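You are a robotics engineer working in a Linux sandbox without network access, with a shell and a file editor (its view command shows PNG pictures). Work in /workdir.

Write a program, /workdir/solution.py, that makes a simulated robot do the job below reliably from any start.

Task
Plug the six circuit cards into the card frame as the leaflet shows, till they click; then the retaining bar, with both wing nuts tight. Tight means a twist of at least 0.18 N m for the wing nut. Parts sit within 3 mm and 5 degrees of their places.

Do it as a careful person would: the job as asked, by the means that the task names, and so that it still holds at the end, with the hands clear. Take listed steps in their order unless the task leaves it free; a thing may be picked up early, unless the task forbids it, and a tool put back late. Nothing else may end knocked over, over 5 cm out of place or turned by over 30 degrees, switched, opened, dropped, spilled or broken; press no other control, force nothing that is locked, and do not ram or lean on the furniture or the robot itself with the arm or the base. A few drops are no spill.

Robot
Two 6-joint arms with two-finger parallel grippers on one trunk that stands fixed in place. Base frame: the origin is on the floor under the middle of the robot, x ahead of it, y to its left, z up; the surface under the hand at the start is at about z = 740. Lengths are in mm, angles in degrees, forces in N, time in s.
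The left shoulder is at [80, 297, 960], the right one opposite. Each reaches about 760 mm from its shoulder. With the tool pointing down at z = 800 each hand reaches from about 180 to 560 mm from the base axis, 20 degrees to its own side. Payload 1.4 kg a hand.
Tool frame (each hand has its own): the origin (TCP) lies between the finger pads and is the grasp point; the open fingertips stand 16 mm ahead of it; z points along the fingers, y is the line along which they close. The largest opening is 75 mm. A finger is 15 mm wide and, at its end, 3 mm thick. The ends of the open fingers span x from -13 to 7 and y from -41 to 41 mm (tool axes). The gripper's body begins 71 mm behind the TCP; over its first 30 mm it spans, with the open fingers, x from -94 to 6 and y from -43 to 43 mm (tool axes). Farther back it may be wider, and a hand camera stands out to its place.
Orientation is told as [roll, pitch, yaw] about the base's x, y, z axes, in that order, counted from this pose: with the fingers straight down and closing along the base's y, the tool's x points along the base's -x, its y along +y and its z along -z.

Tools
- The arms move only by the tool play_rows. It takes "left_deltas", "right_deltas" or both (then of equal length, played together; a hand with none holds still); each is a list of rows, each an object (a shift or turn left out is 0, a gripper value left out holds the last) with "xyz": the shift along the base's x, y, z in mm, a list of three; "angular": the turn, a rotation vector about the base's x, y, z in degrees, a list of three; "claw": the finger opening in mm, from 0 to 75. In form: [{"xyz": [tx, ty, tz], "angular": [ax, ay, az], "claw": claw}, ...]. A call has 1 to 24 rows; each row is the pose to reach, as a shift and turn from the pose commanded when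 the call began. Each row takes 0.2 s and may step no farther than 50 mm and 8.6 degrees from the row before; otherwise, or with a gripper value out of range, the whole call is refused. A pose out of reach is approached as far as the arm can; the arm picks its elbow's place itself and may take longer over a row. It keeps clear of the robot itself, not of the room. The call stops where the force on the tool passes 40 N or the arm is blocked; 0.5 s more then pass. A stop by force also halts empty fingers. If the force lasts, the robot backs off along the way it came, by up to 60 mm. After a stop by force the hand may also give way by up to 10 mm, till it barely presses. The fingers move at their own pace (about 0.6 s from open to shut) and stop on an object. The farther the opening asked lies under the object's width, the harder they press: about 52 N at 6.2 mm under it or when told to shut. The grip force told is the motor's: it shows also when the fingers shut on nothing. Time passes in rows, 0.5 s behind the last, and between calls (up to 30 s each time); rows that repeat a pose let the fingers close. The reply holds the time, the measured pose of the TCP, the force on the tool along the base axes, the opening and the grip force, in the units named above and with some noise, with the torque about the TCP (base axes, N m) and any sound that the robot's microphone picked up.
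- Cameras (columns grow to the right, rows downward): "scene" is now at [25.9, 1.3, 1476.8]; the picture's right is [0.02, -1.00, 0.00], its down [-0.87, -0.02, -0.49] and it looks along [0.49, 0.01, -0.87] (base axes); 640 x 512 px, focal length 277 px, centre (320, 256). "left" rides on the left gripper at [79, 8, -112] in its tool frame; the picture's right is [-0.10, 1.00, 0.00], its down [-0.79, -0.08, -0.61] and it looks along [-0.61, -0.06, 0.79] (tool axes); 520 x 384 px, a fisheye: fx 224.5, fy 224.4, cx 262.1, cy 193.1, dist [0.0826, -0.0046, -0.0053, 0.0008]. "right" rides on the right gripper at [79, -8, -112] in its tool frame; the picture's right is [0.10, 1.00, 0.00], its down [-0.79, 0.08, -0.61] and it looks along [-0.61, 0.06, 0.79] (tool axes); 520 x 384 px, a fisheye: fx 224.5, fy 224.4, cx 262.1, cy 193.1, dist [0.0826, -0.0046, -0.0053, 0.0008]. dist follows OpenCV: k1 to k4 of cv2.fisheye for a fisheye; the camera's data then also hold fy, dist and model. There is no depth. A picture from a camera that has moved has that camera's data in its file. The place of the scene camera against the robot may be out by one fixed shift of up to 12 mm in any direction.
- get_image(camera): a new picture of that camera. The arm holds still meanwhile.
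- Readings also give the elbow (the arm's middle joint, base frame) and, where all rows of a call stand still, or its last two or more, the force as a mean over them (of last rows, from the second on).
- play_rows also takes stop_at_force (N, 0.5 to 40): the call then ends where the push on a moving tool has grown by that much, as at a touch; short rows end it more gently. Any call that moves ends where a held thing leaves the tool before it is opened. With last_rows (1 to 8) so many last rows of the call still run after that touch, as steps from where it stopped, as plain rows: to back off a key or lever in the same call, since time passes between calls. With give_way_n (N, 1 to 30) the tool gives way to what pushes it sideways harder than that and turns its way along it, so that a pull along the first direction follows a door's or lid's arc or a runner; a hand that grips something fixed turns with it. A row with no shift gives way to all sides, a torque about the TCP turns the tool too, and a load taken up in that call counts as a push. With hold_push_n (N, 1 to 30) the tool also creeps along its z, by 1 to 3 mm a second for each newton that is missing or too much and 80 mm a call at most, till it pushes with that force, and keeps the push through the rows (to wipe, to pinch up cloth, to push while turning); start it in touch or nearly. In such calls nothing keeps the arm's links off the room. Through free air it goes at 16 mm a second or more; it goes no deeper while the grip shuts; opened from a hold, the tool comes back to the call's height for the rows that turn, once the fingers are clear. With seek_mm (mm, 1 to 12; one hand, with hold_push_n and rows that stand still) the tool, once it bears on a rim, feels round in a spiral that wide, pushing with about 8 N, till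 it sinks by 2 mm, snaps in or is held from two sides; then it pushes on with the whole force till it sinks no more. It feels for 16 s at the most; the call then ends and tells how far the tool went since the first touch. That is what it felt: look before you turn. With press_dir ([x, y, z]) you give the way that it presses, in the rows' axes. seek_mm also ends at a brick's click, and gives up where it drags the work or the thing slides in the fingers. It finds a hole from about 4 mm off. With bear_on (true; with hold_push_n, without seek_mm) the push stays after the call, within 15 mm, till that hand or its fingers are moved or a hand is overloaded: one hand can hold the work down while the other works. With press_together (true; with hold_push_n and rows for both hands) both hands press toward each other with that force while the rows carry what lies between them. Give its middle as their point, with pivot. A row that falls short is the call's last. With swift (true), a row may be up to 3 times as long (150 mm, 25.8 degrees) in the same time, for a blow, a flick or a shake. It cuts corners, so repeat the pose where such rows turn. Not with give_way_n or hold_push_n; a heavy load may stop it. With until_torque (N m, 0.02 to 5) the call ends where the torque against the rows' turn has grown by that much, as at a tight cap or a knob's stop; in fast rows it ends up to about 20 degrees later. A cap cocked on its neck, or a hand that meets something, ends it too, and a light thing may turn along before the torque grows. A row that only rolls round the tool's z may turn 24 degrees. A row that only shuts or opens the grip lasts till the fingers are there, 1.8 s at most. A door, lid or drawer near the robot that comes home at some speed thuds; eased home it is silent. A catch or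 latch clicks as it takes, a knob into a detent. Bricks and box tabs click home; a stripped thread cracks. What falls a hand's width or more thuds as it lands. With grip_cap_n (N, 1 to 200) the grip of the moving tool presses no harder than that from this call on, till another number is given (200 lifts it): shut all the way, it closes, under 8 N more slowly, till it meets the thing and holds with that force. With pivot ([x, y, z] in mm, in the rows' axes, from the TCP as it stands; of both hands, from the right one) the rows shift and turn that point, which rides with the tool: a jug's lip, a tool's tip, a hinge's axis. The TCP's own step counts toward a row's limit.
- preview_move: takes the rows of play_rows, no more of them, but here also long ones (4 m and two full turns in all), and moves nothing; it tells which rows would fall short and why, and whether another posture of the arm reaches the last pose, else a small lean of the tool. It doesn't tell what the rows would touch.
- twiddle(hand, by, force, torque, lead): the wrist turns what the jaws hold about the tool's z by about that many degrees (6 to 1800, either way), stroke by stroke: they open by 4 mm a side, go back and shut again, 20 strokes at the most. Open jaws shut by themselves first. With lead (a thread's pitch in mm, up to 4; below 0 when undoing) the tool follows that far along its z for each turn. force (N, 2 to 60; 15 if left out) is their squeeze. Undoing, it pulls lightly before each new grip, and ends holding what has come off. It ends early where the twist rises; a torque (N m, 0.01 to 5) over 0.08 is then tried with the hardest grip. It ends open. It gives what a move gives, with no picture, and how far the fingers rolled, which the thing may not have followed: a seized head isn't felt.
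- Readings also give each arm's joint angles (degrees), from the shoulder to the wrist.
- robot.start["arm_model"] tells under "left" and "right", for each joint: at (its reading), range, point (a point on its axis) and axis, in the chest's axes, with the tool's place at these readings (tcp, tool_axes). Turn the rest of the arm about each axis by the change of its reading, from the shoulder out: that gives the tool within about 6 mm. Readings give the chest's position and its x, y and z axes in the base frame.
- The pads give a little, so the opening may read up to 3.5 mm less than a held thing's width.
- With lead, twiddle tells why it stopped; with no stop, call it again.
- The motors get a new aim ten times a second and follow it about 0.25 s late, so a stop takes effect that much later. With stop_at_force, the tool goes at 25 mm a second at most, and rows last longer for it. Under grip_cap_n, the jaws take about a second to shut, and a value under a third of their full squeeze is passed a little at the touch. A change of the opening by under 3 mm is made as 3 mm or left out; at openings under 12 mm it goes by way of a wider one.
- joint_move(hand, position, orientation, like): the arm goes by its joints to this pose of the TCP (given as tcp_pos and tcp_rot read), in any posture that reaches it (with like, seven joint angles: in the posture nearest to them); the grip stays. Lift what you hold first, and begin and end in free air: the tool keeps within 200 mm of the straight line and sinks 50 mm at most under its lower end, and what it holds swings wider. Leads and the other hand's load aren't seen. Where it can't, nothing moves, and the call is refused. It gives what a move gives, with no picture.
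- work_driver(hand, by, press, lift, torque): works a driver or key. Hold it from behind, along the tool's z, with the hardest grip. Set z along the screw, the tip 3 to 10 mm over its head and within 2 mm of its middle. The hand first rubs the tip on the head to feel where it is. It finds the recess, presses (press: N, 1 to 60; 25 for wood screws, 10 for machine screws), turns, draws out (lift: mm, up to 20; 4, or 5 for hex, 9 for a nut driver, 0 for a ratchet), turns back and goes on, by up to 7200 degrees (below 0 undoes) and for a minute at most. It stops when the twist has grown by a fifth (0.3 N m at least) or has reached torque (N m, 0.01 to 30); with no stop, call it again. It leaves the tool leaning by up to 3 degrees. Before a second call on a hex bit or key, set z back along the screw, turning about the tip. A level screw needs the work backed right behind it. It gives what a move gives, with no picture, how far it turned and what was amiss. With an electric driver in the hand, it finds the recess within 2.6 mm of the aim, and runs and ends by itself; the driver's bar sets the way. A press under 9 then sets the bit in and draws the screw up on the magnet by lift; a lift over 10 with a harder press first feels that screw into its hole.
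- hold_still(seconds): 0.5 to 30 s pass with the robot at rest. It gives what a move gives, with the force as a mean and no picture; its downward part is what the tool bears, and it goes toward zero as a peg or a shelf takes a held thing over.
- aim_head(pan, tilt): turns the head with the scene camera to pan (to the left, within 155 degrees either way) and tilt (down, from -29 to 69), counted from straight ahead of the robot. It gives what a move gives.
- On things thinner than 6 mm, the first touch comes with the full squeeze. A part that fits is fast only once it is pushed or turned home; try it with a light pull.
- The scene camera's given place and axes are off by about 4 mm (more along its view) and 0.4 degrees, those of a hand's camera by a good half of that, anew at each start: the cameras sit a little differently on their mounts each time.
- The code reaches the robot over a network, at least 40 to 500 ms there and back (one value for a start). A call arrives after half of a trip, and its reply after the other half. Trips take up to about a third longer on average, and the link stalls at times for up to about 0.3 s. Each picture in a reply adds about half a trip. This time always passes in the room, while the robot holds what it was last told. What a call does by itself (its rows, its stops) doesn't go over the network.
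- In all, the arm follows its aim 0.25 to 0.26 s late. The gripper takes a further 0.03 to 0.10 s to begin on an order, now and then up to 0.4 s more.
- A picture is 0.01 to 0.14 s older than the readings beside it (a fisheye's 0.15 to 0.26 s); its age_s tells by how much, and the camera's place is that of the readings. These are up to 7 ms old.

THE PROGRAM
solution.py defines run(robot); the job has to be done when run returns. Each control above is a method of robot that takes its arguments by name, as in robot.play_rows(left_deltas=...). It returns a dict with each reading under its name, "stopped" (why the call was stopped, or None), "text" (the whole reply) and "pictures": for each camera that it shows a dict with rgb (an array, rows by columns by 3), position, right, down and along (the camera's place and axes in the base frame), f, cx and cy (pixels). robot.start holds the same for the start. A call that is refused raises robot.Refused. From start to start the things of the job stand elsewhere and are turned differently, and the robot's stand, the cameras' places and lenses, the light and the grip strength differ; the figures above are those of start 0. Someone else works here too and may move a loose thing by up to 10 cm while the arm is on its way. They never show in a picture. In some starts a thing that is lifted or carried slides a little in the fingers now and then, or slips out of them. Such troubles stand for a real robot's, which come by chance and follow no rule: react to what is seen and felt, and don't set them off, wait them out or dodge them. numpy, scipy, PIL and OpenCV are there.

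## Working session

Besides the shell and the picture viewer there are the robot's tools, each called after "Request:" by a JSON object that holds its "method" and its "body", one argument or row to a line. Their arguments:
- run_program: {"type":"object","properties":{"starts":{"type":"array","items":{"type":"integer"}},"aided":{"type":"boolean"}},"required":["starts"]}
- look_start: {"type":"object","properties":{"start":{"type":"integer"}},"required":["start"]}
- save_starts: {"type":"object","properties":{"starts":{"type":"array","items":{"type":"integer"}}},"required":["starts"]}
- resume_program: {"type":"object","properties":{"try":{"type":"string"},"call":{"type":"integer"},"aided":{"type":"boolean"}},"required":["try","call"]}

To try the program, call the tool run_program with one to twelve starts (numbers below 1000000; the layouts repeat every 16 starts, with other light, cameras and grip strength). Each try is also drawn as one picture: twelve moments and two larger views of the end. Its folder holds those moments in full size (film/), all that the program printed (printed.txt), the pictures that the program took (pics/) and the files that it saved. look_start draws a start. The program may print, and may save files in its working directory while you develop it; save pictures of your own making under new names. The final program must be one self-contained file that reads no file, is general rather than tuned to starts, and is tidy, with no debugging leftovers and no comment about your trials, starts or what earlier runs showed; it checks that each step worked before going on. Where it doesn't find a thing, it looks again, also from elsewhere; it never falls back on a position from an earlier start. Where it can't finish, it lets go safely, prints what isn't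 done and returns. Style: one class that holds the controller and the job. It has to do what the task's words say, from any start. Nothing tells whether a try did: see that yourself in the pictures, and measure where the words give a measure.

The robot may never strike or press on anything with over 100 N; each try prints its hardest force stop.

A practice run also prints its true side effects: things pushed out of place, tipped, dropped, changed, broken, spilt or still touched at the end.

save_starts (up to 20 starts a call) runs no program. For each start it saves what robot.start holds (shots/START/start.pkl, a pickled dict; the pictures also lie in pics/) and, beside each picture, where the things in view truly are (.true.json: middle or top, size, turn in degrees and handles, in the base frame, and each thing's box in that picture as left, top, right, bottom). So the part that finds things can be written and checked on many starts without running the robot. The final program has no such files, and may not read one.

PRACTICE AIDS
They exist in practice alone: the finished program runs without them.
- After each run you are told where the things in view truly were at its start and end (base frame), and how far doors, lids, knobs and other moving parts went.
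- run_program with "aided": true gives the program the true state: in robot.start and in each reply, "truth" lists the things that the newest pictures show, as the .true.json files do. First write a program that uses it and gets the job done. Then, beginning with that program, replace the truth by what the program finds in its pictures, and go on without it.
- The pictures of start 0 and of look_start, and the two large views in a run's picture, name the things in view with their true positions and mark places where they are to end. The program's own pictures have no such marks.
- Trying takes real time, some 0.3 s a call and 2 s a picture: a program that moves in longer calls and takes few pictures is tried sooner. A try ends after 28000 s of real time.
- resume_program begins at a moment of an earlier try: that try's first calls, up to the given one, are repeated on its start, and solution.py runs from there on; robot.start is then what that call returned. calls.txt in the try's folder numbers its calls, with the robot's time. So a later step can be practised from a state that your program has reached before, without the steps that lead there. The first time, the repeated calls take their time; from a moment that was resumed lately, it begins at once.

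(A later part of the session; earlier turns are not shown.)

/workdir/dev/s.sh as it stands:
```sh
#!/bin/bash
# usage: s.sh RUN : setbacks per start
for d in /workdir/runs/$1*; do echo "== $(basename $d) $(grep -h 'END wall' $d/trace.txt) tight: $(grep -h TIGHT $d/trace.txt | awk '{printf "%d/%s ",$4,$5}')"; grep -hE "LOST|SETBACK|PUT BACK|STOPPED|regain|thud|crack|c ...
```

Request:
{"method": "run_program", "body": {
  "starts": [211,212,213,215,217,219,220,221,222,223,224,226]
}}

```text
start 211: the program ran to its end; ended at 1514 s after 724 calls; force stops 0; side effects: none; picture: runs/052_start211/film.png
truly, at the start (base frame, mm): card frame middle [495.0, -63.0, 804.0], turned -50.0 degrees; retaining bar middle [496.0, -290.0, 765.0], turned -6.0 degrees; yellow circuit card middle [519.0, 184.0, 789.0], turned -87.0 degrees; blue circuit card middle [401.0, 128.0, 789.0], turned -87.0 degrees; red circuit card middle [521.0, 139.0, 789.0], turned 93.0 degrees; white circuit card middle [396.0, 228.0, 789.0], turned -87.0 degrees; green circuit card middle [516.0, 234.0, 789.0], turned -87.0 degrees; black circuit card middle [399.0, 178.0, 789.0], turned -87.0 degrees; wing nut middle [490.0, -209.0, 746.0], turned -1.0 degrees; wing nut middle [522.0, -401.0, 756.0], turned -1.0 degrees; clamp board middle [493.0, -324.0, 751.0], turned -96.0 degrees; putty tin middle [570.0, -575.0, 757.0], turned -100.0 degrees; slotted board middle [489.0, 185.0, 753.0], turned -87.0 degrees
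truly, at the end (base frame, mm): card frame middle [495.0, -63.0, 804.0], turned -50.0 degrees; retaining bar middle [496.0, -63.0, 853.0], turned -50.0 degrees; yellow circuit card middle [439.0, 5.0, 810.0], turned -50.0 degrees; blue circuit card middle [462.0, -23.0, 810.0], turned -50.0 degrees; red circuit card middle [485.0, -50.0, 810.0], turned -50.0 degrees; white circuit card middle [508.0, -77.0, 810.0], turned -50.0 degrees; green circuit card middle [531.0, -105.0, 810.0], turned -51.0 degrees; black circuit card middle [555.0, -133.0, 810.0], turned -50.0 degrees; wing nut middle [420.0, 27.0, 866.0], turned -95.0 degrees; wing nut middle [571.0, -153.0, 866.0], turned 63.0 degrees; clamp board middle [493.0, -324.0, 751.0], turned -96.0 degrees
Setback: a place that the job needs is out of reach.
Setback: a place that the job needs is out of reach.
All cards, the bar and both nuts are in place.

start 212: the program ran to its end; ended at 1435 s after 596 calls; force stops 0; side effects: none; picture: runs/052_start212/film.png
truly, at the start (base frame, mm): card frame middle [402.0, -33.0, 804.0], turned 83.0 degrees; retaining bar middle [475.0, -241.0, 765.0], turned 3.0 degrees; yellow circuit card middle [531.0, 221.0, 789.0], turned -91.0 degrees; blue circuit card middle [410.0, 173.0, 789.0], turned -91.0 degrees; red circuit card middle [530.0, 176.0, 789.0], turned 89.0 degrees; white circuit card middle [413.0, 273.0, 789.0], turned -91.0 degrees; green circuit card middle [533.0, 271.0, 789.0], turned -91.0 degrees; black circuit card middle [411.0, 223.0, 789.0], turned -91.0 degrees; wing nut middle [366.0, -297.0, 756.0], turned 19.0 degrees; wing nut middle [457.0, -317.0, 756.0], turned -3.0 degrees; clamp board middle [477.0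, -276.0, 751.0], turned -87.0 degrees
truly, at the end (base frame, mm): card frame middle [402.0, -33.0, 804.0], turned 83.0 degrees; retaining bar middle [401.0, -33.0, 853.0], turned 83.0 degrees; yellow circuit card middle [390.0, -120.0, 809.0], turned 83.0 degrees; blue circuit card middle [395.0, -85.0, 810.0], turned 83.0 degrees; red circuit card middle [399.0, -49.0, 809.0], turned 83.0 degrees; white circuit card middle [404.0, -14.0, 810.0], turned 83.0 degrees; green circuit card middle [408.0, 23.0, 809.0], turned 82.0 degrees; black circuit card middle [413.0, 58.0, 809.0], turned 83.0 degrees; wing nut middle [416.0, 84.0, 866.0], turned 100.0 degrees; wing nut middle [386.0, -150.0, 866.0], turned 62.0 degrees; clamp board middle [477.0, -276.0, 751.0], turned -87.0 degrees; putty tin middle [570.0, -525.0, 757.0], turned -100.0 degrees
All cards, the bar and both nuts are in place.

start 213: the program ran to its end; ended at 1245 s after 584 calls; force stops 0; side effects: none; picture: runs/052_start213/film.png
truly, at the start (base frame, mm): card frame middle [304.0, 74.0, 804.0], turned -33.0 degrees; retaining bar middle [350.0, -126.0, 765.0], turned -4.0 degrees; yellow circuit card middle [346.0, 316.0, 789.0], turned -89.0 degrees; blue circuit card middle [228.0, 263.0, 789.0], turned -89.0 degrees; red circuit card middle [347.0, 271.0, 789.0], turned 91.0 degrees; white circuit card middle [225.0, 363.0, 789.0], turned -89.0 degrees; green circuit card middle [345.0, 366.0, 789.0], turned -89.0 degrees; black circuit card middle [226.0, 313.0, 789.0], turned -89.0 degrees; wing nut middle [187.0, -162.0, 749.0], turned 33.0 degrees; wing nut middle [269.0, -230.0, 756.0], turned 70.0 degrees; slotted board middle [316.0, 318.0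, 753.0], turned -89.0 degrees; clamp board middle [348.0, -161.0, 751.0], turned -94.0 degrees; control unit leaflet middle [648.0, 72.0, 873.0], turned -94.0 degrees
truly, at the end (base frame, mm): card frame middle [333.0, 54.0, 804.0], turned -33.0 degrees; retaining bar middle [333.0, 54.0, 853.0], turned -33.0 degrees; yellow circuit card middle [259.0, 103.0, 810.0], turned -33.0 degrees; blue circuit card middle [289.0, 83.0, 810.0], turned -33.0 degrees; red circuit card middle [319.0, 64.0, 810.0], turned -33.0 degrees; white circuit card middle [350.0, 44.0, 810.0], turned -33.0 degrees; green circuit card middle [380.0, 24.0, 809.0], turned -33.0 degrees; black circuit card middle [410.0, 5.0, 810.0], turned -32.0 degrees; wing nut middle [432.0, -10.0, 866.0], turned -170.0 degrees; wing nut middle [234.0, 119.0, 866.0], turned 20.0 degrees; slotted board middle [316.0, 318.0, 753.0], turned -89.0 degrees; putty tin middle [420.0, -425.0, 757.0], turned -100.0 degrees; record brush middle [515.0, -425.0, 759.0], turned -8.0 degrees; clamp board middle [348.0, -161.0, 751.0], turned -94.0 degrees; wooden case middle [525.0, -590.0, 755.0], turned -90.0 degrees
All cards, the bar and both nuts are in place.

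start 215: the program ran to its end; ended at 1274 s after 607 calls; force stops 0; side effects: none; picture: runs/052_start215/film.png
truly, at the start (base frame, mm): card frame middle [462.0, -70.0, 804.0], turned 97.0 degrees; retaining bar middle [492.0, -286.0, 765.0], turned -1.0 degrees; yellow circuit card middle [523.0, 176.0, 789.0], turned -95.0 degrees; blue circuit card middle [399.0, 136.0, 789.0], turned -95.0 degrees; red circuit card middle [519.0, 132.0, 789.0], turned 85.0 degrees; white circuit card middle [407.0, 236.0, 789.0], turned -95.0 degrees; green circuit card middle [527.0, 226.0, 789.0], turned -95.0 degrees; black circuit card middle [403.0, 186.0, 789.0], turned -95.0 degrees; wing nut middle [519.0, -326.0, 756.0], turned -13.0 degrees; wing nut middle [344.0, -352.0, 756.0], turned 160.0 degrees; clamp board middle [491.0, -321.0, 751.0], turned -91.0 degrees; slotted board middle [493.0, 181.0, 753.0], turned -95.0 degrees
truly, at the end (base frame, mm): card frame middle [462.0, -70.0, 804.0], turned 97.0 degrees; retaining bar middle [462.0, -70.0, 853.0], turned 97.0 degrees; yellow circuit card middle [472.0, -159.0, 810.0], turned 97.0 degrees; blue circuit card middle [468.0, -123.0, 810.0], turned 97.0 degrees; red circuit card middle [463.0, -87.0, 810.0], turned 97.0 degrees; white circuit card middle [459.0, -51.0, 809.0], turned 97.0 degrees; green circuit card middle [454.0, -15.0, 810.0], turned 97.0 degrees; black circuit card middle [450.0, 20.0, 810.0], turned 97.0 degrees; wing nut middle [447.0, 47.0, 866.0], turned 87.0 degrees; wing nut middle [476.0, -188.0, 866.0], turned -112.0 degrees; clamp board middle [491.0, -321.0, 751.0], turned -91.0 degrees
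All cards, the bar and both nuts are in place.

start 217: the program ran to its end; ended at 1448 s after 616 calls; force stops 0; side effects: none; picture: runs/052_start217/film.png
truly, at the start (base frame, mm): card frame middle [452.0, 140.0, 804.0], turned -175.0 degrees; retaining bar middle [490.0, -135.0, 765.0], turned 0.0 degrees; yellow circuit card middle [527.0, 319.0, 789.0], turned -92.0 degrees; blue circuit card middle [405.0, 273.0, 789.0], turned -92.0 degrees; red circuit card middle [525.0, 275.0, 789.0], turned 88.0 degrees; white circuit card middle [408.0, 373.0, 789.0], turned -92.0 degrees; green circuit card middle [528.0, 369.0, 789.0], turned -92.0 degrees; black circuit card middle [407.0, 323.0, 789.0], turned -92.0 degrees; wing nut middle [329.0, -181.0, 749.0], turned 137.0 degrees; wing nut middle [432.0, -79.0, 749.0], turned -40.0 degrees; clamp board middle [490.0, -170.0, 751.0], turned -90.0 degrees; slotted board middle [497.0, 323.0, 753.0], turned -92.0 degrees
truly, at the end (base frame, mm): card frame middle [452.0, 140.0, 804.0], turned -175.0 degrees; retaining bar middle [452.0, 139.0, 853.0], turned 5.0 degrees; yellow circuit card middle [541.0, 148.0, 810.0], turned -175.0 degrees; blue circuit card middle [505.0, 144.0, 810.0], turned -175.0 degrees; red circuit card middle [469.0, 141.0, 810.0], turned -175.0 degrees; white circuit card middle [433.0, 138.0, 810.0], turned -175.0 degrees; green circuit card middle [397.0, 134.0, 810.0], turned -175.0 degrees; black circuit card middle [361.0, 131.0, 810.0], turned -175.0 degrees; wing nut middle [335.0, 129.0, 866.0], turned -78.0 degrees; wing nut middle [570.0, 150.0, 866.0], turned 23.0 degrees; slotted board middle [497.0, 323.0, 753.0], turned -92.0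 degrees
Looking again: the first wing nut has slipped.
Looking again: the first wing nut has slipped.
All cards, the bar and both nuts are in place.

start 219: the program ran to its end; ended at 1548 s after 724 calls; force stops 0; side effects: none; picture: runs/052_start219/film.png
truly, at the start (base frame, mm): card frame middle [527.0, -30.0, 804.0], turned -9.0 degrees; retaining bar middle [517.0, -281.0, 765.0], turned 6.0 degrees; yellow circuit card middle [562.0, 170.0, 789.0], turned -85.0 degrees; blue circuit card middle [447.0, 109.0, 789.0], turned -85.0 degrees; red circuit card middle [566.0, 126.0, 789.0], turned 95.0 degrees; white circuit card middle [438.0, 209.0, 789.0], turned -85.0 degrees; green circuit card middle [558.0, 220.0, 789.0], turned -85.0 degrees; black circuit card middle [443.0, 159.0, 789.0], turned -85.0 degrees; wing nut middle [491.0, -387.0, 756.0], turned -146.0 degrees; wing nut middle [518.0, -237.0, 756.0], turned -97.0 degrees; slotted board middle [532.0, 170.0, 753.0], turned -85.0 degrees; clamp board middle [521.0, -316.0, 751.0], turned -84.0 degrees
truly, at the end (base frame, mm): card frame middle [498.0, -25.0, 804.0], turned -13.0 degrees; retaining bar middle [498.0, -25.0, 853.0], turned -13.0 degrees; yellow circuit card middle [411.0, -4.0, 810.0], turned -13.0 degrees; blue circuit card middle [447.0, -13.0, 810.0], turned -13.0 degrees; red circuit card middle [482.0, -21.0, 809.0], turned -13.0 degrees; white circuit card middle [517.0, -29.0, 810.0], turned -13.0 degrees; green circuit card middle [552.0, -37.0, 810.0], turned -14.0 degrees; black circuit card middle [587.0, -45.0, 810.0], turned -13.0 degrees; wing nut middle [613.0, -51.0, 866.0], turned 73.0 degrees; wing nut middle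 [383.0, 2.0, 866.0], turned -93.0 degrees; clamp board middle [521.0, -316.0, 751.0], turned -84.0 degrees
Setback: the second wing nut lies out of reach.
Looking again: it is not known how the second wing nut lies.
Setback: the second wing nut does not go over the stud.
All cards, the bar and both nuts are in place.

start 220: the program ran to its end; ended at 1257 s after 528 calls; force stops 0; side effects: none; picture: runs/052_start220/film.png
truly, at the start (base frame, mm): card frame middle [365.0, -87.0, 804.0], turned -23.0 degrees; retaining bar middle [396.0, -302.0, 765.0], turned -4.0 degrees; yellow circuit card middle [412.0, 152.0, 789.0], turned -92.0 degrees; blue circuit card middle [291.0, 106.0, 789.0], turned -92.0 degrees; red circuit card middle [411.0, 107.0, 789.0], turned 88.0 degrees; white circuit card middle [294.0, 206.0, 789.0], turned -92.0 degrees; green circuit card middle [414.0, 202.0, 789.0], turned -92.0 degrees; black circuit card middle [293.0, 156.0, 789.0], turned -92.0 degrees; wing nut middle [292.0, -419.0, 750.0], turned -163.0 degrees; wing nut middle [368.0, -346.0, 756.0], turned -55.0 degrees; clamp board middle [394.0, -337.0, 751.0], turned -94.0 degrees; slotted board middle [383.0, 155.0, 753.0], turned -92.0 degrees; control unit leaflet middle [699.0, -171.0, 873.0], turned -96.0 degrees
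truly, at the end (base frame, mm): card frame middle [365.0, -87.0, 804.0], turned -23.0 degrees; retaining bar middle [365.0, -87.0, 853.0], turned -23.0 degrees; yellow circuit card middle [284.0, -52.0, 810.0], turned -24.0 degrees; blue circuit card middle [317.0, -66.0, 809.0], turned -23.0 degrees; red circuit card middle [350.0, -80.0, 809.0], turned -23.0 degrees; white circuit card middle [383.0, -95.0, 810.0], turned -24.0 degrees; green circuit card middle [416.0, -109.0, 810.0], turned -23.0 degrees; black circuit card middle [450.0, -123.0, 810.0], turned -23.0 degrees; wing nut middle [473.0, -134.0, 866.0], turned -115.0 degrees; wing nut middle [257.0, -40.0, 866.0], turned -85.0 degrees; clamp board middle [394.0, -337.0, 751.0], turned -94.0 degrees; putty tin middle [470.0, -575.0, 757.0], turned -100.0 degrees; record brush middle [565.0, -575.0, 759.0], turned -8.0 degrees
All cards, the bar and both nuts are in place.

start 221: the program ran to its end; ended at 1300 s after 629 calls; force stops 0; side effects: none; picture: runs/052_start221/film.png
truly, at the start (base frame, mm): card frame middle [469.0, 80.0, 804.0], turned -27.0 degrees; retaining bar middle [473.0, -172.0, 765.0], turned -2.0 degrees; yellow circuit card middle [527.0, 304.0, 789.0], turned -90.0 degrees; blue circuit card middle [407.0, 254.0, 789.0], turned -90.0 degrees; red circuit card middle [527.0, 260.0, 789.0], turned 90.0 degrees; white circuit card middle [407.0, 354.0, 789.0], turned -90.0 degrees; green circuit card middle [527.0, 354.0, 789.0], turned -90.0 degrees; black circuit card middle [407.0, 304.0, 789.0], turned -90.0 degrees; wing nut middle [419.0, -221.0, 756.0], turned 14.0 degrees; wing nut middle [512.0, -221.0, 756.0], turned 126.0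 degrees; slotted board middle [497.0, 307.0, 753.0], turned -90.0 degrees; clamp board middle [471.0, -207.0, 751.0], turned -92.0 degrees
truly, at the end (base frame, mm): card frame middle [469.0, 80.0, 804.0], turned -27.0 degrees; retaining bar middle [469.0, 81.0, 853.0], turned -27.0 degrees; yellow circuit card middle [390.0, 121.0, 810.0], turned -27.0 degrees; blue circuit card middle [423.0, 105.0, 810.0], turned -27.0 degrees; red circuit card middle [455.0, 88.0, 809.0], turned -27.0 degrees; white circuit card middle [487.0, 72.0, 810.0], turned -27.0 degrees; green circuit card middle [519.0, 56.0, 809.0], turned -27.0 degrees; black circuit card middle [551.0, 40.0, 809.0], turned -27.0 degrees; wing nut middle [575.0, 28.0, 866.0], turned 72.0 degrees; wing nut middle [364.0, 134.0, 866.0], turned 111.0 degrees; slotted board middle [497.0, 307.0, 753.0], turned -90.0 degrees; putty tin middle [570.0, -425.0, 757.0], turned -100.0 degrees
All cards, the bar and both nuts are in place.

start 222: the program ran to its end; ended at 1464 s after 686 calls; force stops 0; side effects: none; picture: runs/052_start222/film.png
truly, at the start (base frame, mm): card frame middle [469.0, -125.0, 804.0], turned -9.0 degrees; retaining bar middle [482.0, -310.0, 765.0], turned -5.0 degrees; yellow circuit card middle [506.0, 96.0, 789.0], turned -94.0 degrees; blue circuit card middle [383.0, 55.0, 789.0], turned -94.0 degrees; red circuit card middle [503.0, 52.0, 789.0], turned 86.0 degrees; white circuit card middle [390.0, 155.0, 789.0], turned -94.0 degrees; green circuit card middle [509.0, 146.0, 789.0], turned -94.0 degrees; black circuit card middle [386.0, 105.0, 789.0], turned -94.0 degrees; wing nut middle [497.0, -424.0, 756.0], turned -111.0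 degrees; wing nut middle [548.0, -391.0, 756.0], turned 27.0 degrees; clamp board middle [479.0, -345.0, 751.0], turned -95.0 degrees; putty tin middle [570.0, -625.0, 757.0], turned -100.0 degrees; slotted board middle [476.0, 101.0, 753.0], turned -94.0 degrees
truly, at the end (base frame, mm): card frame middle [469.0, -125.0, 804.0], turned -9.0 degrees; retaining bar middle [470.0, -124.0, 853.0], turned -9.0 degrees; yellow circuit card middle [382.0, -111.0, 810.0], turned -9.0 degrees; blue circuit card middle [418.0, -116.0, 809.0], turned -9.0 degrees; red circuit card middle [453.0, -122.0, 810.0], turned -9.0 degrees; white circuit card middle [489.0, -127.0, 810.0], turned -9.0 degrees; green circuit card middle [524.0, -133.0, 810.0], turned -9.0 degrees; black circuit card middle [560.0, -138.0, 810.0], turned -9.0 degrees; wing nut middle [352.0, -106.0, 866.0], turned 74.0 degrees; wing nut middle [586.0, -142.0, 866.0], turned -124.0 degrees; clamp board middle [479.0, -345.0, 751.0], turned -95.0 degrees
All cards, the bar and both nuts are in place.

start 223: the program ran to its end; ended at 1084 s after 533 calls; force stops 0; side effects: none; picture: runs/052_start223/film.png
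truly, at the start (base frame, mm): card frame middle [427.0, 31.0, 804.0], turned -70.0 degrees; retaining bar middle [446.0, -214.0, 765.0], turned 3.0 degrees; yellow circuit card middle [464.0, 289.0, 789.0], turned -91.0 degrees; blue circuit card middle [343.0, 240.0, 789.0], turned -91.0 degrees; red circuit card middle [463.0, 244.0, 789.0], turned 89.0 degrees; white circuit card middle [345.0, 340.0, 789.0], turned -91.0 degrees; green circuit card middle [465.0, 339.0, 789.0], turned -91.0 degrees; black circuit card middle [344.0, 290.0, 789.0], turned -91.0 degrees; wing nut middle [350.0, -173.0, 756.0], turned 168.0 degrees; wing nut middle [306.0, -308.0, 756.0], turned 59.0 degrees; slotted board middle [434.0, 292.0, 753.0], turned -91.0 degrees; clamp board middle [448.0, -249.0, 751.0], turned -87.0 degrees
truly, at the end (base frame, mm): card frame middle [427.0, 31.0, 804.0], turned -70.0 degrees; retaining bar middle [428.0, 30.0, 853.0], turned 110.0 degrees; yellow circuit card middle [397.0, 114.0, 810.0], turned -70.0 degrees; blue circuit card middle [410.0, 80.0, 810.0], turned -70.0 degrees; red circuit card middle [422.0, 46.0, 810.0], turned -70.0 degrees; white circuit card middle [434.0, 13.0, 810.0], turned -70.0 degrees; green circuit card middle [447.0, -21.0, 810.0], turned -70.0 degrees; black circuit card middle [459.0, -55.0, 810.0], turned -70.0 degrees; wing nut middle [387.0, 142.0, 866.0], turned 98.0 degrees; wing nut middle [468.0, -80.0, 866.0], turned 78.0 degrees; slotted board middle [434.0, 292.0, 753.0], turned -91.0 degrees; putty tin middle [520.0, -475.0, 757.0], turned -100.0 degrees; clamp board middle [448.0, -249.0, 751.0], turned -87.0 degrees
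All cards, the bar and both nuts are in place.

start 224: the program ran to its end; ended at 1184 s after 573 calls; force stops 0; side effects: none; picture: runs/052_start224/film.png
truly, at the start (base frame, mm): card frame middle [412.0, 32.0, 804.0], turned -55.0 degrees; retaining bar middle [398.0, -212.0, 765.0], turned -4.0 degrees; yellow circuit card middle [421.0, 290.0, 789.0], turned -88.0 degrees; blue circuit card middle [303.0, 237.0, 789.0], turned -88.0 degrees; red circuit card middle [422.0, 246.0, 789.0], turned 92.0 degrees; white circuit card middle [300.0, 337.0, 789.0], turned -88.0 degrees; green circuit card middle [420.0, 340.0, 789.0], turned -88.0 degrees; black circuit card middle [301.0, 287.0, 789.0], turned -88.0 degrees; wing nut middle [309.0, -161.0, 756.0], turned 174.0 degrees; wing nut middle [502.0, -302.0, 756.0], turned -125.0 degrees; slotted board middle [391.0, 292.0, 753.0], turned -88.0 degrees; clamp board middle [395.0, -247.0, 751.0], turned -94.0 degrees
truly, at the end (base frame, mm): card frame middle [412.0, 32.0, 804.0], turned -55.0 degrees; retaining bar middle [412.0, 33.0, 853.0], turned -55.0 degrees; yellow circuit card middle [361.0, 105.0, 810.0], turned -55.0 degrees; blue circuit card middle [382.0, 76.0, 810.0], turned -55.0 degrees; red circuit card middle [402.0, 46.0, 810.0], turned -55.0 degrees; white circuit card middle [423.0, 17.0, 810.0], turned -55.0 degrees; green circuit card middle [444.0, -13.0, 810.0], turned -55.0 degrees; black circuit card middle [464.0, -42.0, 810.0], turned -55.0 degrees; wing nut middle [344.0, 129.0, 866.0], turned -169.0 degrees; wing nut middle [480.0, -64.0, 866.0], turned 71.0 degrees; putty tin middle [470.0, -475.0, 757.0], turned -100.0 degrees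; slotted board middle [391.0, 292.0, 753.0], turned -88.0 degrees; clamp board middle [395.0, -247.0, 751.0], turned -94.0 degrees; record brush middle [565.0, -475.0, 759.0], turned -8.0 degrees
All cards, the bar and both nuts are in place.

start 226: the program ran to its end; ended at 1350 s after 552 calls; force stops 0; side effects: none; picture: runs/052_start226/film.png
truly, at the start (base frame, mm): card frame middle [442.0, 34.0, 804.0], turned -131.0 degrees; retaining bar middle [478.0, -201.0, 765.0], turned -5.0 degrees; yellow circuit card middle [521.0, 275.0, 789.0], turned -91.0 degrees; blue circuit card middle [400.0, 228.0, 789.0], turned -91.0 degrees; red circuit card middle [520.0, 230.0, 789.0], turned 89.0 degrees; white circuit card middle [402.0, 328.0, 789.0], turned -91.0 degrees; green circuit card middle [522.0, 325.0, 789.0], turned -91.0 degrees; black circuit card middle [401.0, 278.0, 789.0], turned -91.0 degrees; wing nut middle [517.0, -159.0, 756.0], turned -137.0 degrees; wing nut middle [334.0, -308.0, 756.0], turned -123.0 degrees; clamp board middle [476.0, -235.0, 751.0], turned -95.0 degrees; slotted board middle [491.0, 278.0, 753.0], turned -91.0 degrees
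truly, at the end (base frame, mm): card frame middle [441.0, 34.0, 804.0], turned -131.0 degrees; retaining bar middle [441.0, 34.0, 853.0], turned 49.0 degrees; yellow circuit card middle [500.0, 100.0, 810.0], turned -131.0 degrees; blue circuit card middle [476.0, 73.0, 809.0], turned -131.0 degrees; red circuit card middle [453.0, 46.0, 810.0], turned -131.0 degrees; white circuit card middle [429.0, 19.0, 809.0], turned -131.0 degrees; green circuit card middle [405.0, -9.0, 810.0], turned -131.0 degrees; black circuit card middle [382.0, -36.0, 810.0], turned -131.0 degrees; wing nut middle [364.0, -56.0, 866.0], turned 85.0 degrees; wing nut middle [520.0, 122.0, 866.0], turned -152.0 degrees; slotted board middle [491.0, 278.0, 753.0], turned -91.0 degrees; putty tin middle [570.0, -475.0, 757.0], turned -100.0 degrees
All cards, the bar and both nuts are in place.
```

```bash
cd /workdir && rm -rf tmp/src_052 && cp -r src tmp/src_052 && W=140 bash dev/s.sh 052 | grep -v "cut$\|arm was blocked"; grep -n -B9 -A3 "SETBACK" runs/052_start211/trace.txt | grep -v "sight\|PIC" | cut -c1-200
```

```text
== 052_start211 724 1514s END wall 1976 cpu 71 tight: 2206/0.40 2229/0.37 
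166 341s SETBACK RuntimeError('a place that the job needs is out of reach')
166 341s PUT BACK
== 052_start212 596 1435s END wall 1784 cpu 63 tight: 2212/0.41 2201/0.36 
== 052_start213 584 1245s END wall 1604 cpu 65 tight: 2201/0.36 2201/0.38 
== 052_start215 607 1274s END wall 1754 cpu 63 tight: 2201/0.35 2207/0.41 
== 052_start217 616 1447s END wall 1765 cpu 66 tight: 2230/0.42 2210/0.37 
202 472s STOPPED stopped in row 8 (right hand): the held thing left the tool; the commanded pose is now the measured one
202 472s LOST LookupError('the first wing nut has slipped')
== 052_start219 724 1548s END wall 2013 cpu 74 tight: 2201/0.37 2207/0.37 
420 908s SETBACK RuntimeError('the second wing nut lies out of reach')
420 908s LOST LookupError('it is not known how the second wing nut lies')
521 1115s SETBACK RuntimeError('the second wing nut does not go over the stud')
521 1115s PUT BACK
== 052_start220 528 1256s END wall 1616 cpu 60 tight: 2209/0.37 2205/0.39 
== 052_start221 629 1300s END wall 1648 cpu 66 tight: 2201/0.35 2212/0.40 
== 052_start222 686 1464s END wall 1857 cpu 64 tight: 2205/0.36 2236/0.43 
== 052_start223 533 1084s END wall 1471 cpu 55 tight: 2205/0.37 2201/0.38 
== 052_start224 573 1184s END wall 1508 cpu 54 tight: 2211/0.40 2228/0.40 
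== 052_start226 552 1349s END wall 1675 cpu 54 tight: 2202/0.38 2206/0.36 
355-163 337s refit black q0.80 n174 [ 0.22 -0.03 0.01 0.01 -0.03 -0.11]
356-163 337s miss [[0.91 0.03 0.59]] [-0.08 -0.1 0.35 -0.14 -0.09 0.13]
357-163 337s at [-0.44 0.9 -0.42 -0.06 0.17 0.1 ]
358-164 339s width 51.00
362-166 341s refit black q0.81 n211 [ 0.49 -0.08 0.16 -0.3 -0.43 0.06]
363-166 341s in hand [ 0.02 0.34 -0.15 0.17 -0.43 -0.25]
364:166 341s SETBACK RuntimeError('a place that the job needs is out of reach')
365:166 341s SETBACK RuntimeError('a place that the job needs is out of reach')
366-166 341s PUT BACK
367-166 341s route 0.00 0 2
```

```bash
cd /workdir && grep -n "MOVE\|LOST\|SETBACK\|study\|width\|in hand\|STOPPED\|thud\| at \[" runs/052_start217/trace.txt | awk -F: '$1>430' | cut -c1-190 | head -50; echo; grep -n "MOVE\|LOST\|SETBACK\|study\|width\|in hand\|STOPPED\|thud\|holes" runs/052_start219/trace.txt | awk -F: '$1>850' | cut -c1-190 | head -60
```

```text
435:184 430s study first wing nut 0.4468184 q0.69 n342 75.84 [-97.84 -51.46 5.54]
446:189 442s study second wing nut 0.41212898 q0.75 n293 77.95 [ 17.94 -166.65 6.54]
448:189 442s MOVE right False 4.06 [ 453.88 -133.66 756.24] 89.48 [ 37. 57. 71. 49. 102. -14.]
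464:198 465s width0 31.00
465:198 465s at [-0.99 -3.61 0.75 0.27 -0.51 -0.63]
466:199 466s width 30.80
472:201 468s in hand [-1.1 0.22 -0.12 0.05 -0.38 -0.07]
474:202 472s STOPPED stopped in row 8 (right hand): the held thing left the tool; the commanded pose is now the measured one
477:202 472s LOST LookupError('the first wing nut has slipped')
479:204 476s LOST LookupError('the first wing nut has slipped')
491:211 489s study first wing nut 0.29694238 q0.45 n282 91.88 [ -65.73 -121.33 16.33]
508:218 506s study first wing nut 0.5629984 q0.75 n308 89.09 [ -82.92 -121.35 15.96]
510:218 506s MOVE right False 3.20 [ 479.37 -123.48 751.08] 10.00 [ 25. 26. 141. -27. 66. -26.]
528:227 526s width0 31.50
529:227 526s at [ 1.31 -0.41 -0.22 -0.54 0.65 0.15]
530:228 528s width 31.00
536:230 530s in hand [-2.9 0.02 3.1 0.03 3.52 0.22]
562:244 562s study first wing nut 0.38895637 q0.74 n341 4.91 [-42. -20.2 10.43]
564:244 562s MOVE left True 3.06 [0. 0. 0.] 150.00 [ 43. 70. 46. 37. 78. -21.]
580:255 597s width0 31.50
581:255 597s at [-0.32 0.68 1.75 -0.18 -0.45 -1.99]
582:256 598s width 31.00
588:258 601s in hand [-0.77 0.06 0.28 -0. 0.26 0.01]
845:439 1013s study second wing nut 0.39815038 q0.75 n272 76.68 [ 17.93 -166.42 6.81]
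847:439 1013s MOVE right False 3.32 [ 447.31 -175.9 756.3 ] 90.39 [ 33. 33. 118. 26. 102. -16.]
865:448 1032s width0 30.80
866:448 1032s at [ 0.76 -2.22 0.93 1.02 0.77 1.1 ]
867:449 1034s width 30.40
873:451 1036s in hand [ 2.13 0.33 0.05 0.19 -0.99 -0.42]
897:463 1061s study second wing nut 0.55013144 q0.78 n317 90.62 [ 13.53 -61. 15.91]
899:463 1061s MOVE right False 4.61 [ 450.47 -186.58 751.08] 10.00 [ 3. 49. 89. 55. 47. -109.]
911:471 1082s width0 31.50
912:471 1082s at [ 1.96 -2.79 0.7 0.38 -0.15 -0.7 ]
913:472 1083s width 31.00
918:474 1086s in hand [-0.85 -0.16 0.57 0.19 0.72 -0.51]
941:487 1115s study second wing nut 0.50656855 q0.75 n335 4.76 [ 26.73 -53.98 10.47]
943:487 1115s MOVE right True 1.83 [0. 0. 0.] 160.00 [ 18. 41. 96. 43. 110. 90.]
957:494 1132s width0 31.50
958:494 1132s at [ 1.71 0.44 1.57 0.6 0.62 -0.5 ]
959:495 1134s width 31.00
965:497 1136s in hand [-0.39 0.14 0. -0.03 -0.04 0.01]

859:433 948s width0 31.60
861:434 948s width 30.90
867:436 951s in hand [-0.84 -0.13 0.62 0.13 0.44 -0.29]
893:450 979s study second wing nut 0.42434224 q0.78 n342 0.57 [ -6.46 -23.07 10.97]
895:450 979s MOVE right True 2.53 [0. 0. 0.] 145.00 [ 8. 52. 79. 55. 124. 101.]
909:458 996s width0 31.80
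911:459 997s width 31.40
917:461 999s in hand [-0.21 0.02 0.26 0. 0.02 0.08]
947:478 1033s holes [[ 0.92 -11.67 -8.25]]
1023:521 1115s SETBACK RuntimeError('the second wing nut does not go over the stud')
1040:528 1129s MOVE right True 4.59 [0. 0. 0.] 145.00 [ 8. 53. 78. 56. 124. 102.]
1054:535 1138s width0 31.60
1056:536 1140s width 31.20
1062:538 1142s in hand [-0.19 -0.13 0.35 0.07 -0.08 0.04]
1092:555 1172s holes [[ 0.16 -2.49 -5.42]]
```

```bash
cd /workdir && sed -n 917,1023p runs/052_start219/trace.txt | grep -v "PIC\|route" | cut -c1-150 | head -90; grep -n "grip " runs/052_start211/trace.txt | cut -c1-150; cat src/15_kin.py | grep -n "def awkwardness" -A22
```

```text
461 999s in hand [-0.21 0.02 0.26 0. 0.02 0.08]
463 1005s sight frame q0.71 n393 [-0.76 1.97 1.18 0.09 0.35 -0.38] 4.44
463 1005s sight card board q0.79 n635 [-0.54 -0.38 0.15 -0.3 0. 0.08] 1.46
463 1005s sight clamp board q0.83 n43 [ 0.69 -0.28 0.17 0.01 -0.02 -0.13] 0.43
463 1005s refit second wing nut q0.79 n142 [-0.1 -0.09 0.12 0.08 -0.01 0.01]
464 1008s miss [[ 0.05 -1.56 -0.97]] [ 0.19 -0.13 0.13 -0.19 0.23 0.16]
465 1011s miss [[ 0.86 -0.68 0.95]] [ 0.06 0.24 -0.34 0.39 -0.07 0.08]
466 1014s miss [[ 1.3 -1.08 -1.58]] [ 0.14 -0.19 -0.01 0.3 0.04 0.21]
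468 1017s sight frame q0.72 n525 [-1.18 -0.66 -0.3 -0.32 0.48 -0.07] 4.08
468 1017s sight card board q0.71 n633 [-0.66 0.65 -0.38 -0.08 0.01 -0.02] 0.81
468 1017s sight clamp board q0.82 n51 [ 0.34 0.16 0.12 0.03 -0.01 -0.1 ] 0.26
468 1017s refit second wing nut q0.78 n142 [ 0.01 0.04 -0.02 0.07 -0.01 0.01]
468 1017s miss [[-0.28 -0.95 1.8 ]] [ 0.13 0.29 -0.27 -0.11 0.18 -0.05]
469 1020s lowered [ 0.37 -1.1 8.51 -0.71 -0.17 0.11] [-0.7, -0.4, 2.7]
470 1021s lowered [-0.13 1.76 8.18 -0.22 -0.24 0.07] [-5.9, -2.4, 0.9]
471 1023s lowered [-0.15 4.54 8.05 0.27 -0.15 0.11] [-5.7, -2.9, 0.9]
472 1025s lowered [-0.1 7.29 7.97 0.98 -0.14 0.11] [-6.6, -2.6, 2.7]
473 1026s lowered [-0.12 9.37 7.56 1.61 -0.05 0.05] [-7.0, -2.4, 2.5]
474 1028s lowered [ 0.39 10.68 7.08 1.95 -0.04 0.15] [-6.8, -2.0, 2.5]
475 1030s lowered [ 0.33 6.02 7.67 1.02 -0.14 0.1 ] [2.3, 1.3, 3.8]
476 1032s lowered [ 0.52 -3.16 0.27 -0.4 -0.24 0.05] [5.2, 2.0, 0.9]
477 1033s lowered [ 1.42 -11.39 1.15 -2.54 -0.41 0.14] [6.6, 2.8, 0.0]
478 1033s sight frame q0.70 n386 [-1.01 0.06 0.92 -0.48 0.33 -0.11] 8.60
478 1033s sight card board q0.63 n618 [-0.51 0.29 -0.66 0.03 -0.15 0.13] 1.05
478 1033s sight clamp board q0.81 n29 [ 0.48 0.42 0.22 0.05 -0. -0.09] 0.52
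478 1033s refit second wing nut q0.73 n138 [ 0.2 -0.01 -0.01 0.02 0.01 -0.02]
478 1033s holes [[ 0.92 -11.67 -8.25]]
481 1038s sight frame q0.70 n352 [-0.51 -0.68 -0.51 -0.28 0.25 -0.26] 1.34
481 1038s sight card board q0.79 n629 [ 0.1 -0.58 0.09 -0.12 0.01 0.21] 0.77
481 1038s sight clamp board q0.82 n39 [ 0.34 0.91 0.28 0.07 -0.02 -0.05] 0.85
481 1038s refit second wing nut q0.71 n142 [ 0.02 0.03 -0.07 0.03 0.01 -0.01]
482 1041s miss [[0.29 0.82 3.92]] [-0.16 0.16 0.46 -0.33 -0.36 -0.11]
483 1044s miss [[ 0.48 -0.38 -0.72]] [ 0.02 -0.32 0.49 -0.26 -0.07 0.1 ]
484 1044s sight frame q0.73 n511 [-0.47 -0.44 -0.01 -0.26 0.21 -0.1 ] 1.79
484 1044s sight card board q0.69 n631 [-0.49 0.54 -0.17 -0.03 0. -0.05] 0.54
484 1044s sight clamp board q0.82 n49 [ 0.19 0.77 0.2 0.06 -0.01 -0.1 ] 0.72
484 1044s refit second wing nut q0.72 n142 [-0.02 -0.05 0.03 0.04 0.02 -0.01]
484 1044s miss [[ 0.74 -0.1 -0.48]] [ 0.02 -0.32 0.49 -0.26 -0.07 0.1 ]
485 1047s lowered [ 0.61 -3.4 5.82 -0.74 -0.12 0.28] [2.7, 1.7, 3.3]
486 1049s lowered [ 0.46 -5.5 6.03 -1.31 -0.21 0.33] [4.1, 2.2, 1.7]
487 1051s lowered [ 1.35 -8.49 5.93 -1.88 -0.21 0.32] [5.1, 2.0, 0.5]
488 1052s lowered [ 1.41 -11.17 5.93 -2.35 -0.29 0.37] [5.6, 1.8, -0.5]
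489 1054s lowered [ 1.44 -13.53 5.93 -2.83 -0.3 0.35] [5.8, 3.0, -0.1]
490 1056s lowered [ 1.71 -16.21 6.15 -3.49 -0.37 0.3 ] [6.5, 3.7, -0.4]
493 1060s sight frame q0.71 n369 [-0.83 0.36 -0.52 -0.11 0.18 -0.1 ] 0.96
493 1060s sight card board q0.79 n632 [ 0.29 -0.46 -0.05 -0.14 -0.05 0.15] 0.66
493 1060s sight clamp board q0.83 n41 [ 0.29 1.28 0.32 0.08 -0.03 0. ] 1.21
493 1060s refit second wing nut q0.69 n142 [ 0.04 0.04 -0.08 0.03 -0.01 -0.01]
494 1063s miss [[-0.38 0.78 0.61]] [-0.24 -0.27 0.7 -0.56 -0.59 -0.23]
495 1063s sight frame q0.71 n509 [-0.54 -1.43 0.23 -0.39 0.27 0.16] 4.11
495 1063s sight card board q0.72 n632 [-0.45 0.4 0.38 -0.04 0.11 -0.04] 1.28
495 1063s sight clamp board q0.82 n51 [ 0.29 1.12 0.31 0.09 -0.04 -0.05] 1.19
495 1063s refit second wing nut q0.72 n142 [-0.04 -0.13 0.13 0.01 0.01 -0.01]
495 1063s miss [[0.02 1.43 0.75]] [-0.24 -0.27 0.7 -0.56 -0.59 -0.23]
496 1067s miss [[ 0.04 1.36 -0.77]] [-0.11 -0.42 0.67 -0.31 -0.01 -0.11]
497 1070s miss [[0.23 0.03 4.18]] [ 0.06 0.45 -0.03 -0.06 0.21 0.13]
499 1072s sight frame q0.72 n513 [-0.03 -0.55 0.06 -0.25 0.16 0.17] 2.45
499 1072s sight card board q0.73 n633 [-0.23 0.19 0.26 0.01 0.09 -0.01] 0.50
499 1072s sight clamp board q0.82 n50 [ 0.13 1.35 0.31 0.09 -0.04 -0.02] 1.35
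499 1072s refit second wing nut q0.70 n142 [-0.07 -0.02 0. 0.05 0.02 -0.01]
499 1072s miss [[-0.15 1.73 0.77]] [-0.12 -0.48 1.13 -0.72 0.02 -0.2 ]
500 1076s miss [[-0.22 -0.79 -0.81]] [ 0.07 0.21 -0.56 0.35 0.04 0.04]
501 1076s sight frame q0.72 n521 [-0.16 -0.51 -0.07 -0.23 0.08 0. ] 0.86
501 1076s sight card board q0.69 n632 [-0.22 0.48 -0.2 0.11 0.04 -0.01] 0.49
501 1076s sight clamp board q0.80 n51 [-0.01 1.18 0.22 0.08 -0.01 -0.1 ] 1.10
501 1076s refit second wing nut q0.71 n142 [ 0.05 0.03 -0.07 0.06 -0.01 -0.01]
501 1076s miss [[-0.18 -0.53 -0.78]] [ 0.07 0.21 -0.56 0.35 0.04 0.04]
502 1079s lowered [ 0.38 -3.95 6.14 -1.02 0.09 -0.09] [2.1, 0.2, 2.2]
503 1081s lowered [ 0.29 -6.62 6.65 -1.69 0.09 -0.09] [5.6, 3.4, 2.1]
504 1082s lowered [ 0.37 -9.32 6.23 -2.15 0.09 -0.19] [4.7, 1.8, 0.6]
505 1084s lowered [ 0.33 -12.06 6.1 -2.62 0.09 -0.19] [5.5, 1.8, 0.4]
506 1086s lowered [ 0.52 -14.46 6.28 -3.17 0.09 -0.19] [7.8, 2.0, 0.1]
507 1087s lowered [ 0.52 -17.13 6.36 -3.83 0.01 -0.23] [7.3, 3.6, -0.4]
510 1092s sight frame q0.71 n352 [ 0.61 -0.51 -0.07 -0.14 0.05 -0.41] 1.85
510 1092s sight card board q0.80 n632 [ 0.42 -0.3 0.18 -0.08 0.05 0.05] 0.43
510 1092s sight clamp board q0.82 n41 [ 0.16 1.09 0.2 0.06 -0. -0.1 ] 0.87
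510 1092s refit second wing nut q0.72 n142 [-0.03 -0.01 -0.01 0.02 -0. -0. ]
511 1095s miss [[ 0.21 -1.06 1.94]] [ 0.06 -0.13 0.72 -0.68 -0.1 0.14]
512 1098s miss [[0.83 0.08 2.23]] [-0. 0.34 -0.3 0.38 -0.07 0.12]
513 1101s miss [[-0.36 0.06 0.02]] [-0.02 -0.06 0.16 -0.19 -0.08 -0.25]
514 1101s sight frame q0.72 n505 [-1.82 -0.06 -0.17 -0.29 0.29 0.09] 2.73
514 1101s sight card board q0.70 n629 [-0.44 0.11 -0.07 0.07 0.07 0.02] 0.27
514 1101s sight clamp board q0.82 n51 [ 0.24 1.43 0.31 0.09 -0.04 0.02] 1.32
514 1101s refit second wing nut q0.73 n142 [ 0.09 0.02 -0.04 0.06 -0. -0.01]
514 1101s miss [[ 0.76 -0.62 0.51]] [-0.02 -0.06 0.16 -0.19 -0.08 -0.25]
515 1104s lowered [ 0.95 -3.32 6.11 -0.81 -0.21 -0.11] [2.9, 0.8, 1.9]
516 1106s lowered [ 1.12 -6.01 6.3 -1.47 -0.21 -0.11] [2.9, 1.2, 1.5]
517 1107s lowered [ 1.02 -8. 6.19 -1.65 -0.21 -0.11] [4.5, 2.0, 1.7]
518 1109s lowered [ 1.18 -10.64 6.05 -2.4 -0.13 -0.17] [5.5, 2.2, 0.4]
519 1111s lowered [ 1.2 -13.22 6.13 -2.68 -0.13 -0.17] [6.0, 2.2, 0.9]
34:17 50s grip yellow 1.50 ('left', 0, 15) None
80:38 89s grip blue 2.00 ('left', 0, 20) None
126:58 125s grip red 13.58 ('left', 0, -10) (array([ 50., -90.]), np.float64(0.0))
181:84 176s grip red 3.00 ('left', 0, 30) None
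232:106 220s grip white 4.21 ('left', 0, 35) None
294:133 273s grip green 11.04 ('left', 0, 40) None
344:157 324s grip black 19.21 ('left', 0, 45) None
403:185 379s grip black 19.72 ('left', 180, -10) (array([ 50., -90.]), np.float64(180.0))
452:209 426s grip black 11.10 ('right', 0, 35) None
505:237 489s grip bar 7.91 ('right', np.float64(150.0), array([-40.75,   0.  ,  12.33]), 0)
```

```bash
cd /workdir && python3 dev/build.py && grep -n -i "trace\|DEV\|TMP\|limit\|open(\|pickle\|truth\|start [0-9]\|layout\|trial\b" solution.py | head; tail -12 solution.py; sed -n 1,60p solution.py; python3 -m pyflakes solution.py 2>&1 | head -5; cp solution.py tmp/final_053.py
```

```text
undefined set()
2447 lines
172:    """Degrees to the nearest joint limit, or their worth to the trunk; below zero is out of reach."""
569:        trial = pose(guess[:3, 3], rot_z(turn) @ guess[:3, :3])
570:        eye = carry(inv(trial), camera[:3, 3])
571:        colour, doubt, which = paint(model, eye, unit(carry(inv(trial), inner.reshape(-1, 3)) - eye))
589:        results.append((float(score[i, j]), pose(((i - rim) * pitch, (j - rim) * pitch, 0)) @ trial))
686:    for score, where in sorted(trials, key=lambda trial: -trial[0])[:6]:
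727:    for rating, where in sorted(trials, key=lambda trial: -trial[0]):
1033:    return next((trial for trial in trials if clearance(hand, points, trial, blocks) > 1.2), None)
1219:        if np.trace(spread[:3, :3]) > 40:
1377:                trial = shifted(end, (*drift, share * rise))
            print(f'Stopping: {trouble}.')
        for name in self.to_do:
            with suppress(RuntimeError, LookupError):
                self.abandon(name)
        with suppress(RuntimeError, LookupError):
            self.park()
        missing = ', '.join(f'{name} card' if name in LEAFLET else name for name in self.to_do)
        print(f'Not in place: {missing}.' if missing else 'All cards, the bar and both nuts are in place.')


def run(robot):
    CardFrameJob(robot).work()
"""Plugs six circuit cards into the card frame, lays the retaining bar on and tightens the wing nuts.

The arms are soft and their readings are off, so every step is steered by fitting solid models
of the things to the hand cameras' pictures. Poses are 4 x 4 matrices in millimetres; angles
are in degrees.
"""
from contextlib import suppress
from functools import lru_cache
from itertools import product
from types import SimpleNamespace as Bag

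import cv2
import numpy as np
from numpy.linalg import norm
from scipy.optimize import linear_sum_assignment
from scipy.spatial.transform import Rotation

# The robot.
SIDE = {'left': 1, 'right': -1}
DOWN = np.diag([-1.0, 1.0, -1.0])
FINGERTIP, WRIST = 15.1, (-44, 0, -166.3)
HAND_CORNERS = np.array([(x, s * y, z) for s in (-1, 1) for x, y, z in (
    (0, 37.5, 0), (0, 54, -52), (88, 2, -125), (-38, 45, -38), (-89, 53, -58))])
JOINT_LOW = np.array([-146.0, -86.0, 22.0, -86.0, 10.0, -116.0])
JOINT_HIGH = np.array([170.0, 116.0, 170.0, 86.0, 170.0, 116.0])
JOINT_STIFFNESS = np.array([80.0, 80.0, 80.0, 10.0, 10.0, 10.0])   # N m per radian
JOINT_FRICTION = np.array([0.29, 0.76, 0.43, 0.39, 0.45, 0.35])    # degrees that a joint trails
JOINT_DROOP = np.array([0.0, 0.12, 0.08, 0.0, 0.0, 0.0])
JOINT_BACKLASH = np.array([0.15, 0.0, 0.0, 0.0, 0.05, 0.05])
JOINT_SAG = np.array([0.0, 0.09, 0.16, 0.5, 0.1, 0.0])             # degrees per N m
JOINT_PLAY = np.array([0.15, 0.12, 0.15, 0.18, 0.18, 0.15])

# Where each arm's errors and each large thing's place lie in the filter's state.
STATE = {'left': np.arange(24), 'right': np.arange(24, 48), 'frame': np.arange(48, 51),
         'card board': np.arange(51, 54), 'clamp board': np.arange(54, 57)}
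LANDMARKS = ('frame', 'card board', 'clamp board')

# Red, green, blue as a lit top face shows them, and how far off that may be.
COLOURS = {
    'unknown': (128, 115, 100, 150), 'mat': (125, 112, 105, 35), 'wood': (235, 180, 112, 35),
    'table': (195, 130, 85, 45),
    'strip': (205, 152, 98, 40), 'steel': (160, 147, 130, 110), 'plate': (175, 160, 135, 80),
    'panel': (170, 45, 32, 35), 'board': (170, 112, 62, 30), 'socket': (85, 125, 75, 25),
    'guide': (48, 38, 34, 22), 'hole': (20, 20, 15, 25), 'finger': (60, 50, 46, 30),
    'card': (225, 148, 70, 35), 'yellow': (250, 200, 50, 35),
    'blue': (85, 115, 190, 30), 'red': (225, 55, 45, 35), 'white': (250, 240, 220, 35),
    'green': (65, 165, 70, 35), 'black': (70, 60, 58, 45)}
SHADE = (0.66, 0.54, 0.43)   # the same for an upright face, as shares of that

# The leaflet: the handles' colours from slot 1 to slot 6.
LEAFLET = ('yellow', 'blue', 'red', 'white', 'green', 'black')

# The things, each measured from the middle of its foot.
TABLE, BOARD_TOP, HOLDER_TOP = 740.0, 10.0, 25.7
SLOTS, SLOT_PITCH = (-90.0, -54.0, -18.0, 18.0, 54.0, 90.0), 36.0
STUDS = (-118.0, 118.0)
SOCKET_TOP, GUIDE_TOP, POST_TOP, STUD_TOP = 38.7, 76.2, 109.9, 127.0
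CARD_HOME, CARD_TAB, CARD_SHOULDER, CARD_TOP = 29.8, 8.0, 65.8, 77.8
CARD_HANDLE, CARD_OPENING, BAR_OPENING = (0.0, 0.0, 71.5), 66, 36
HOLDERS = tuple(product((50.0, 0.0, -50.0), (-90.0, 30.0)))
python3.13: No module named pyflakes
```

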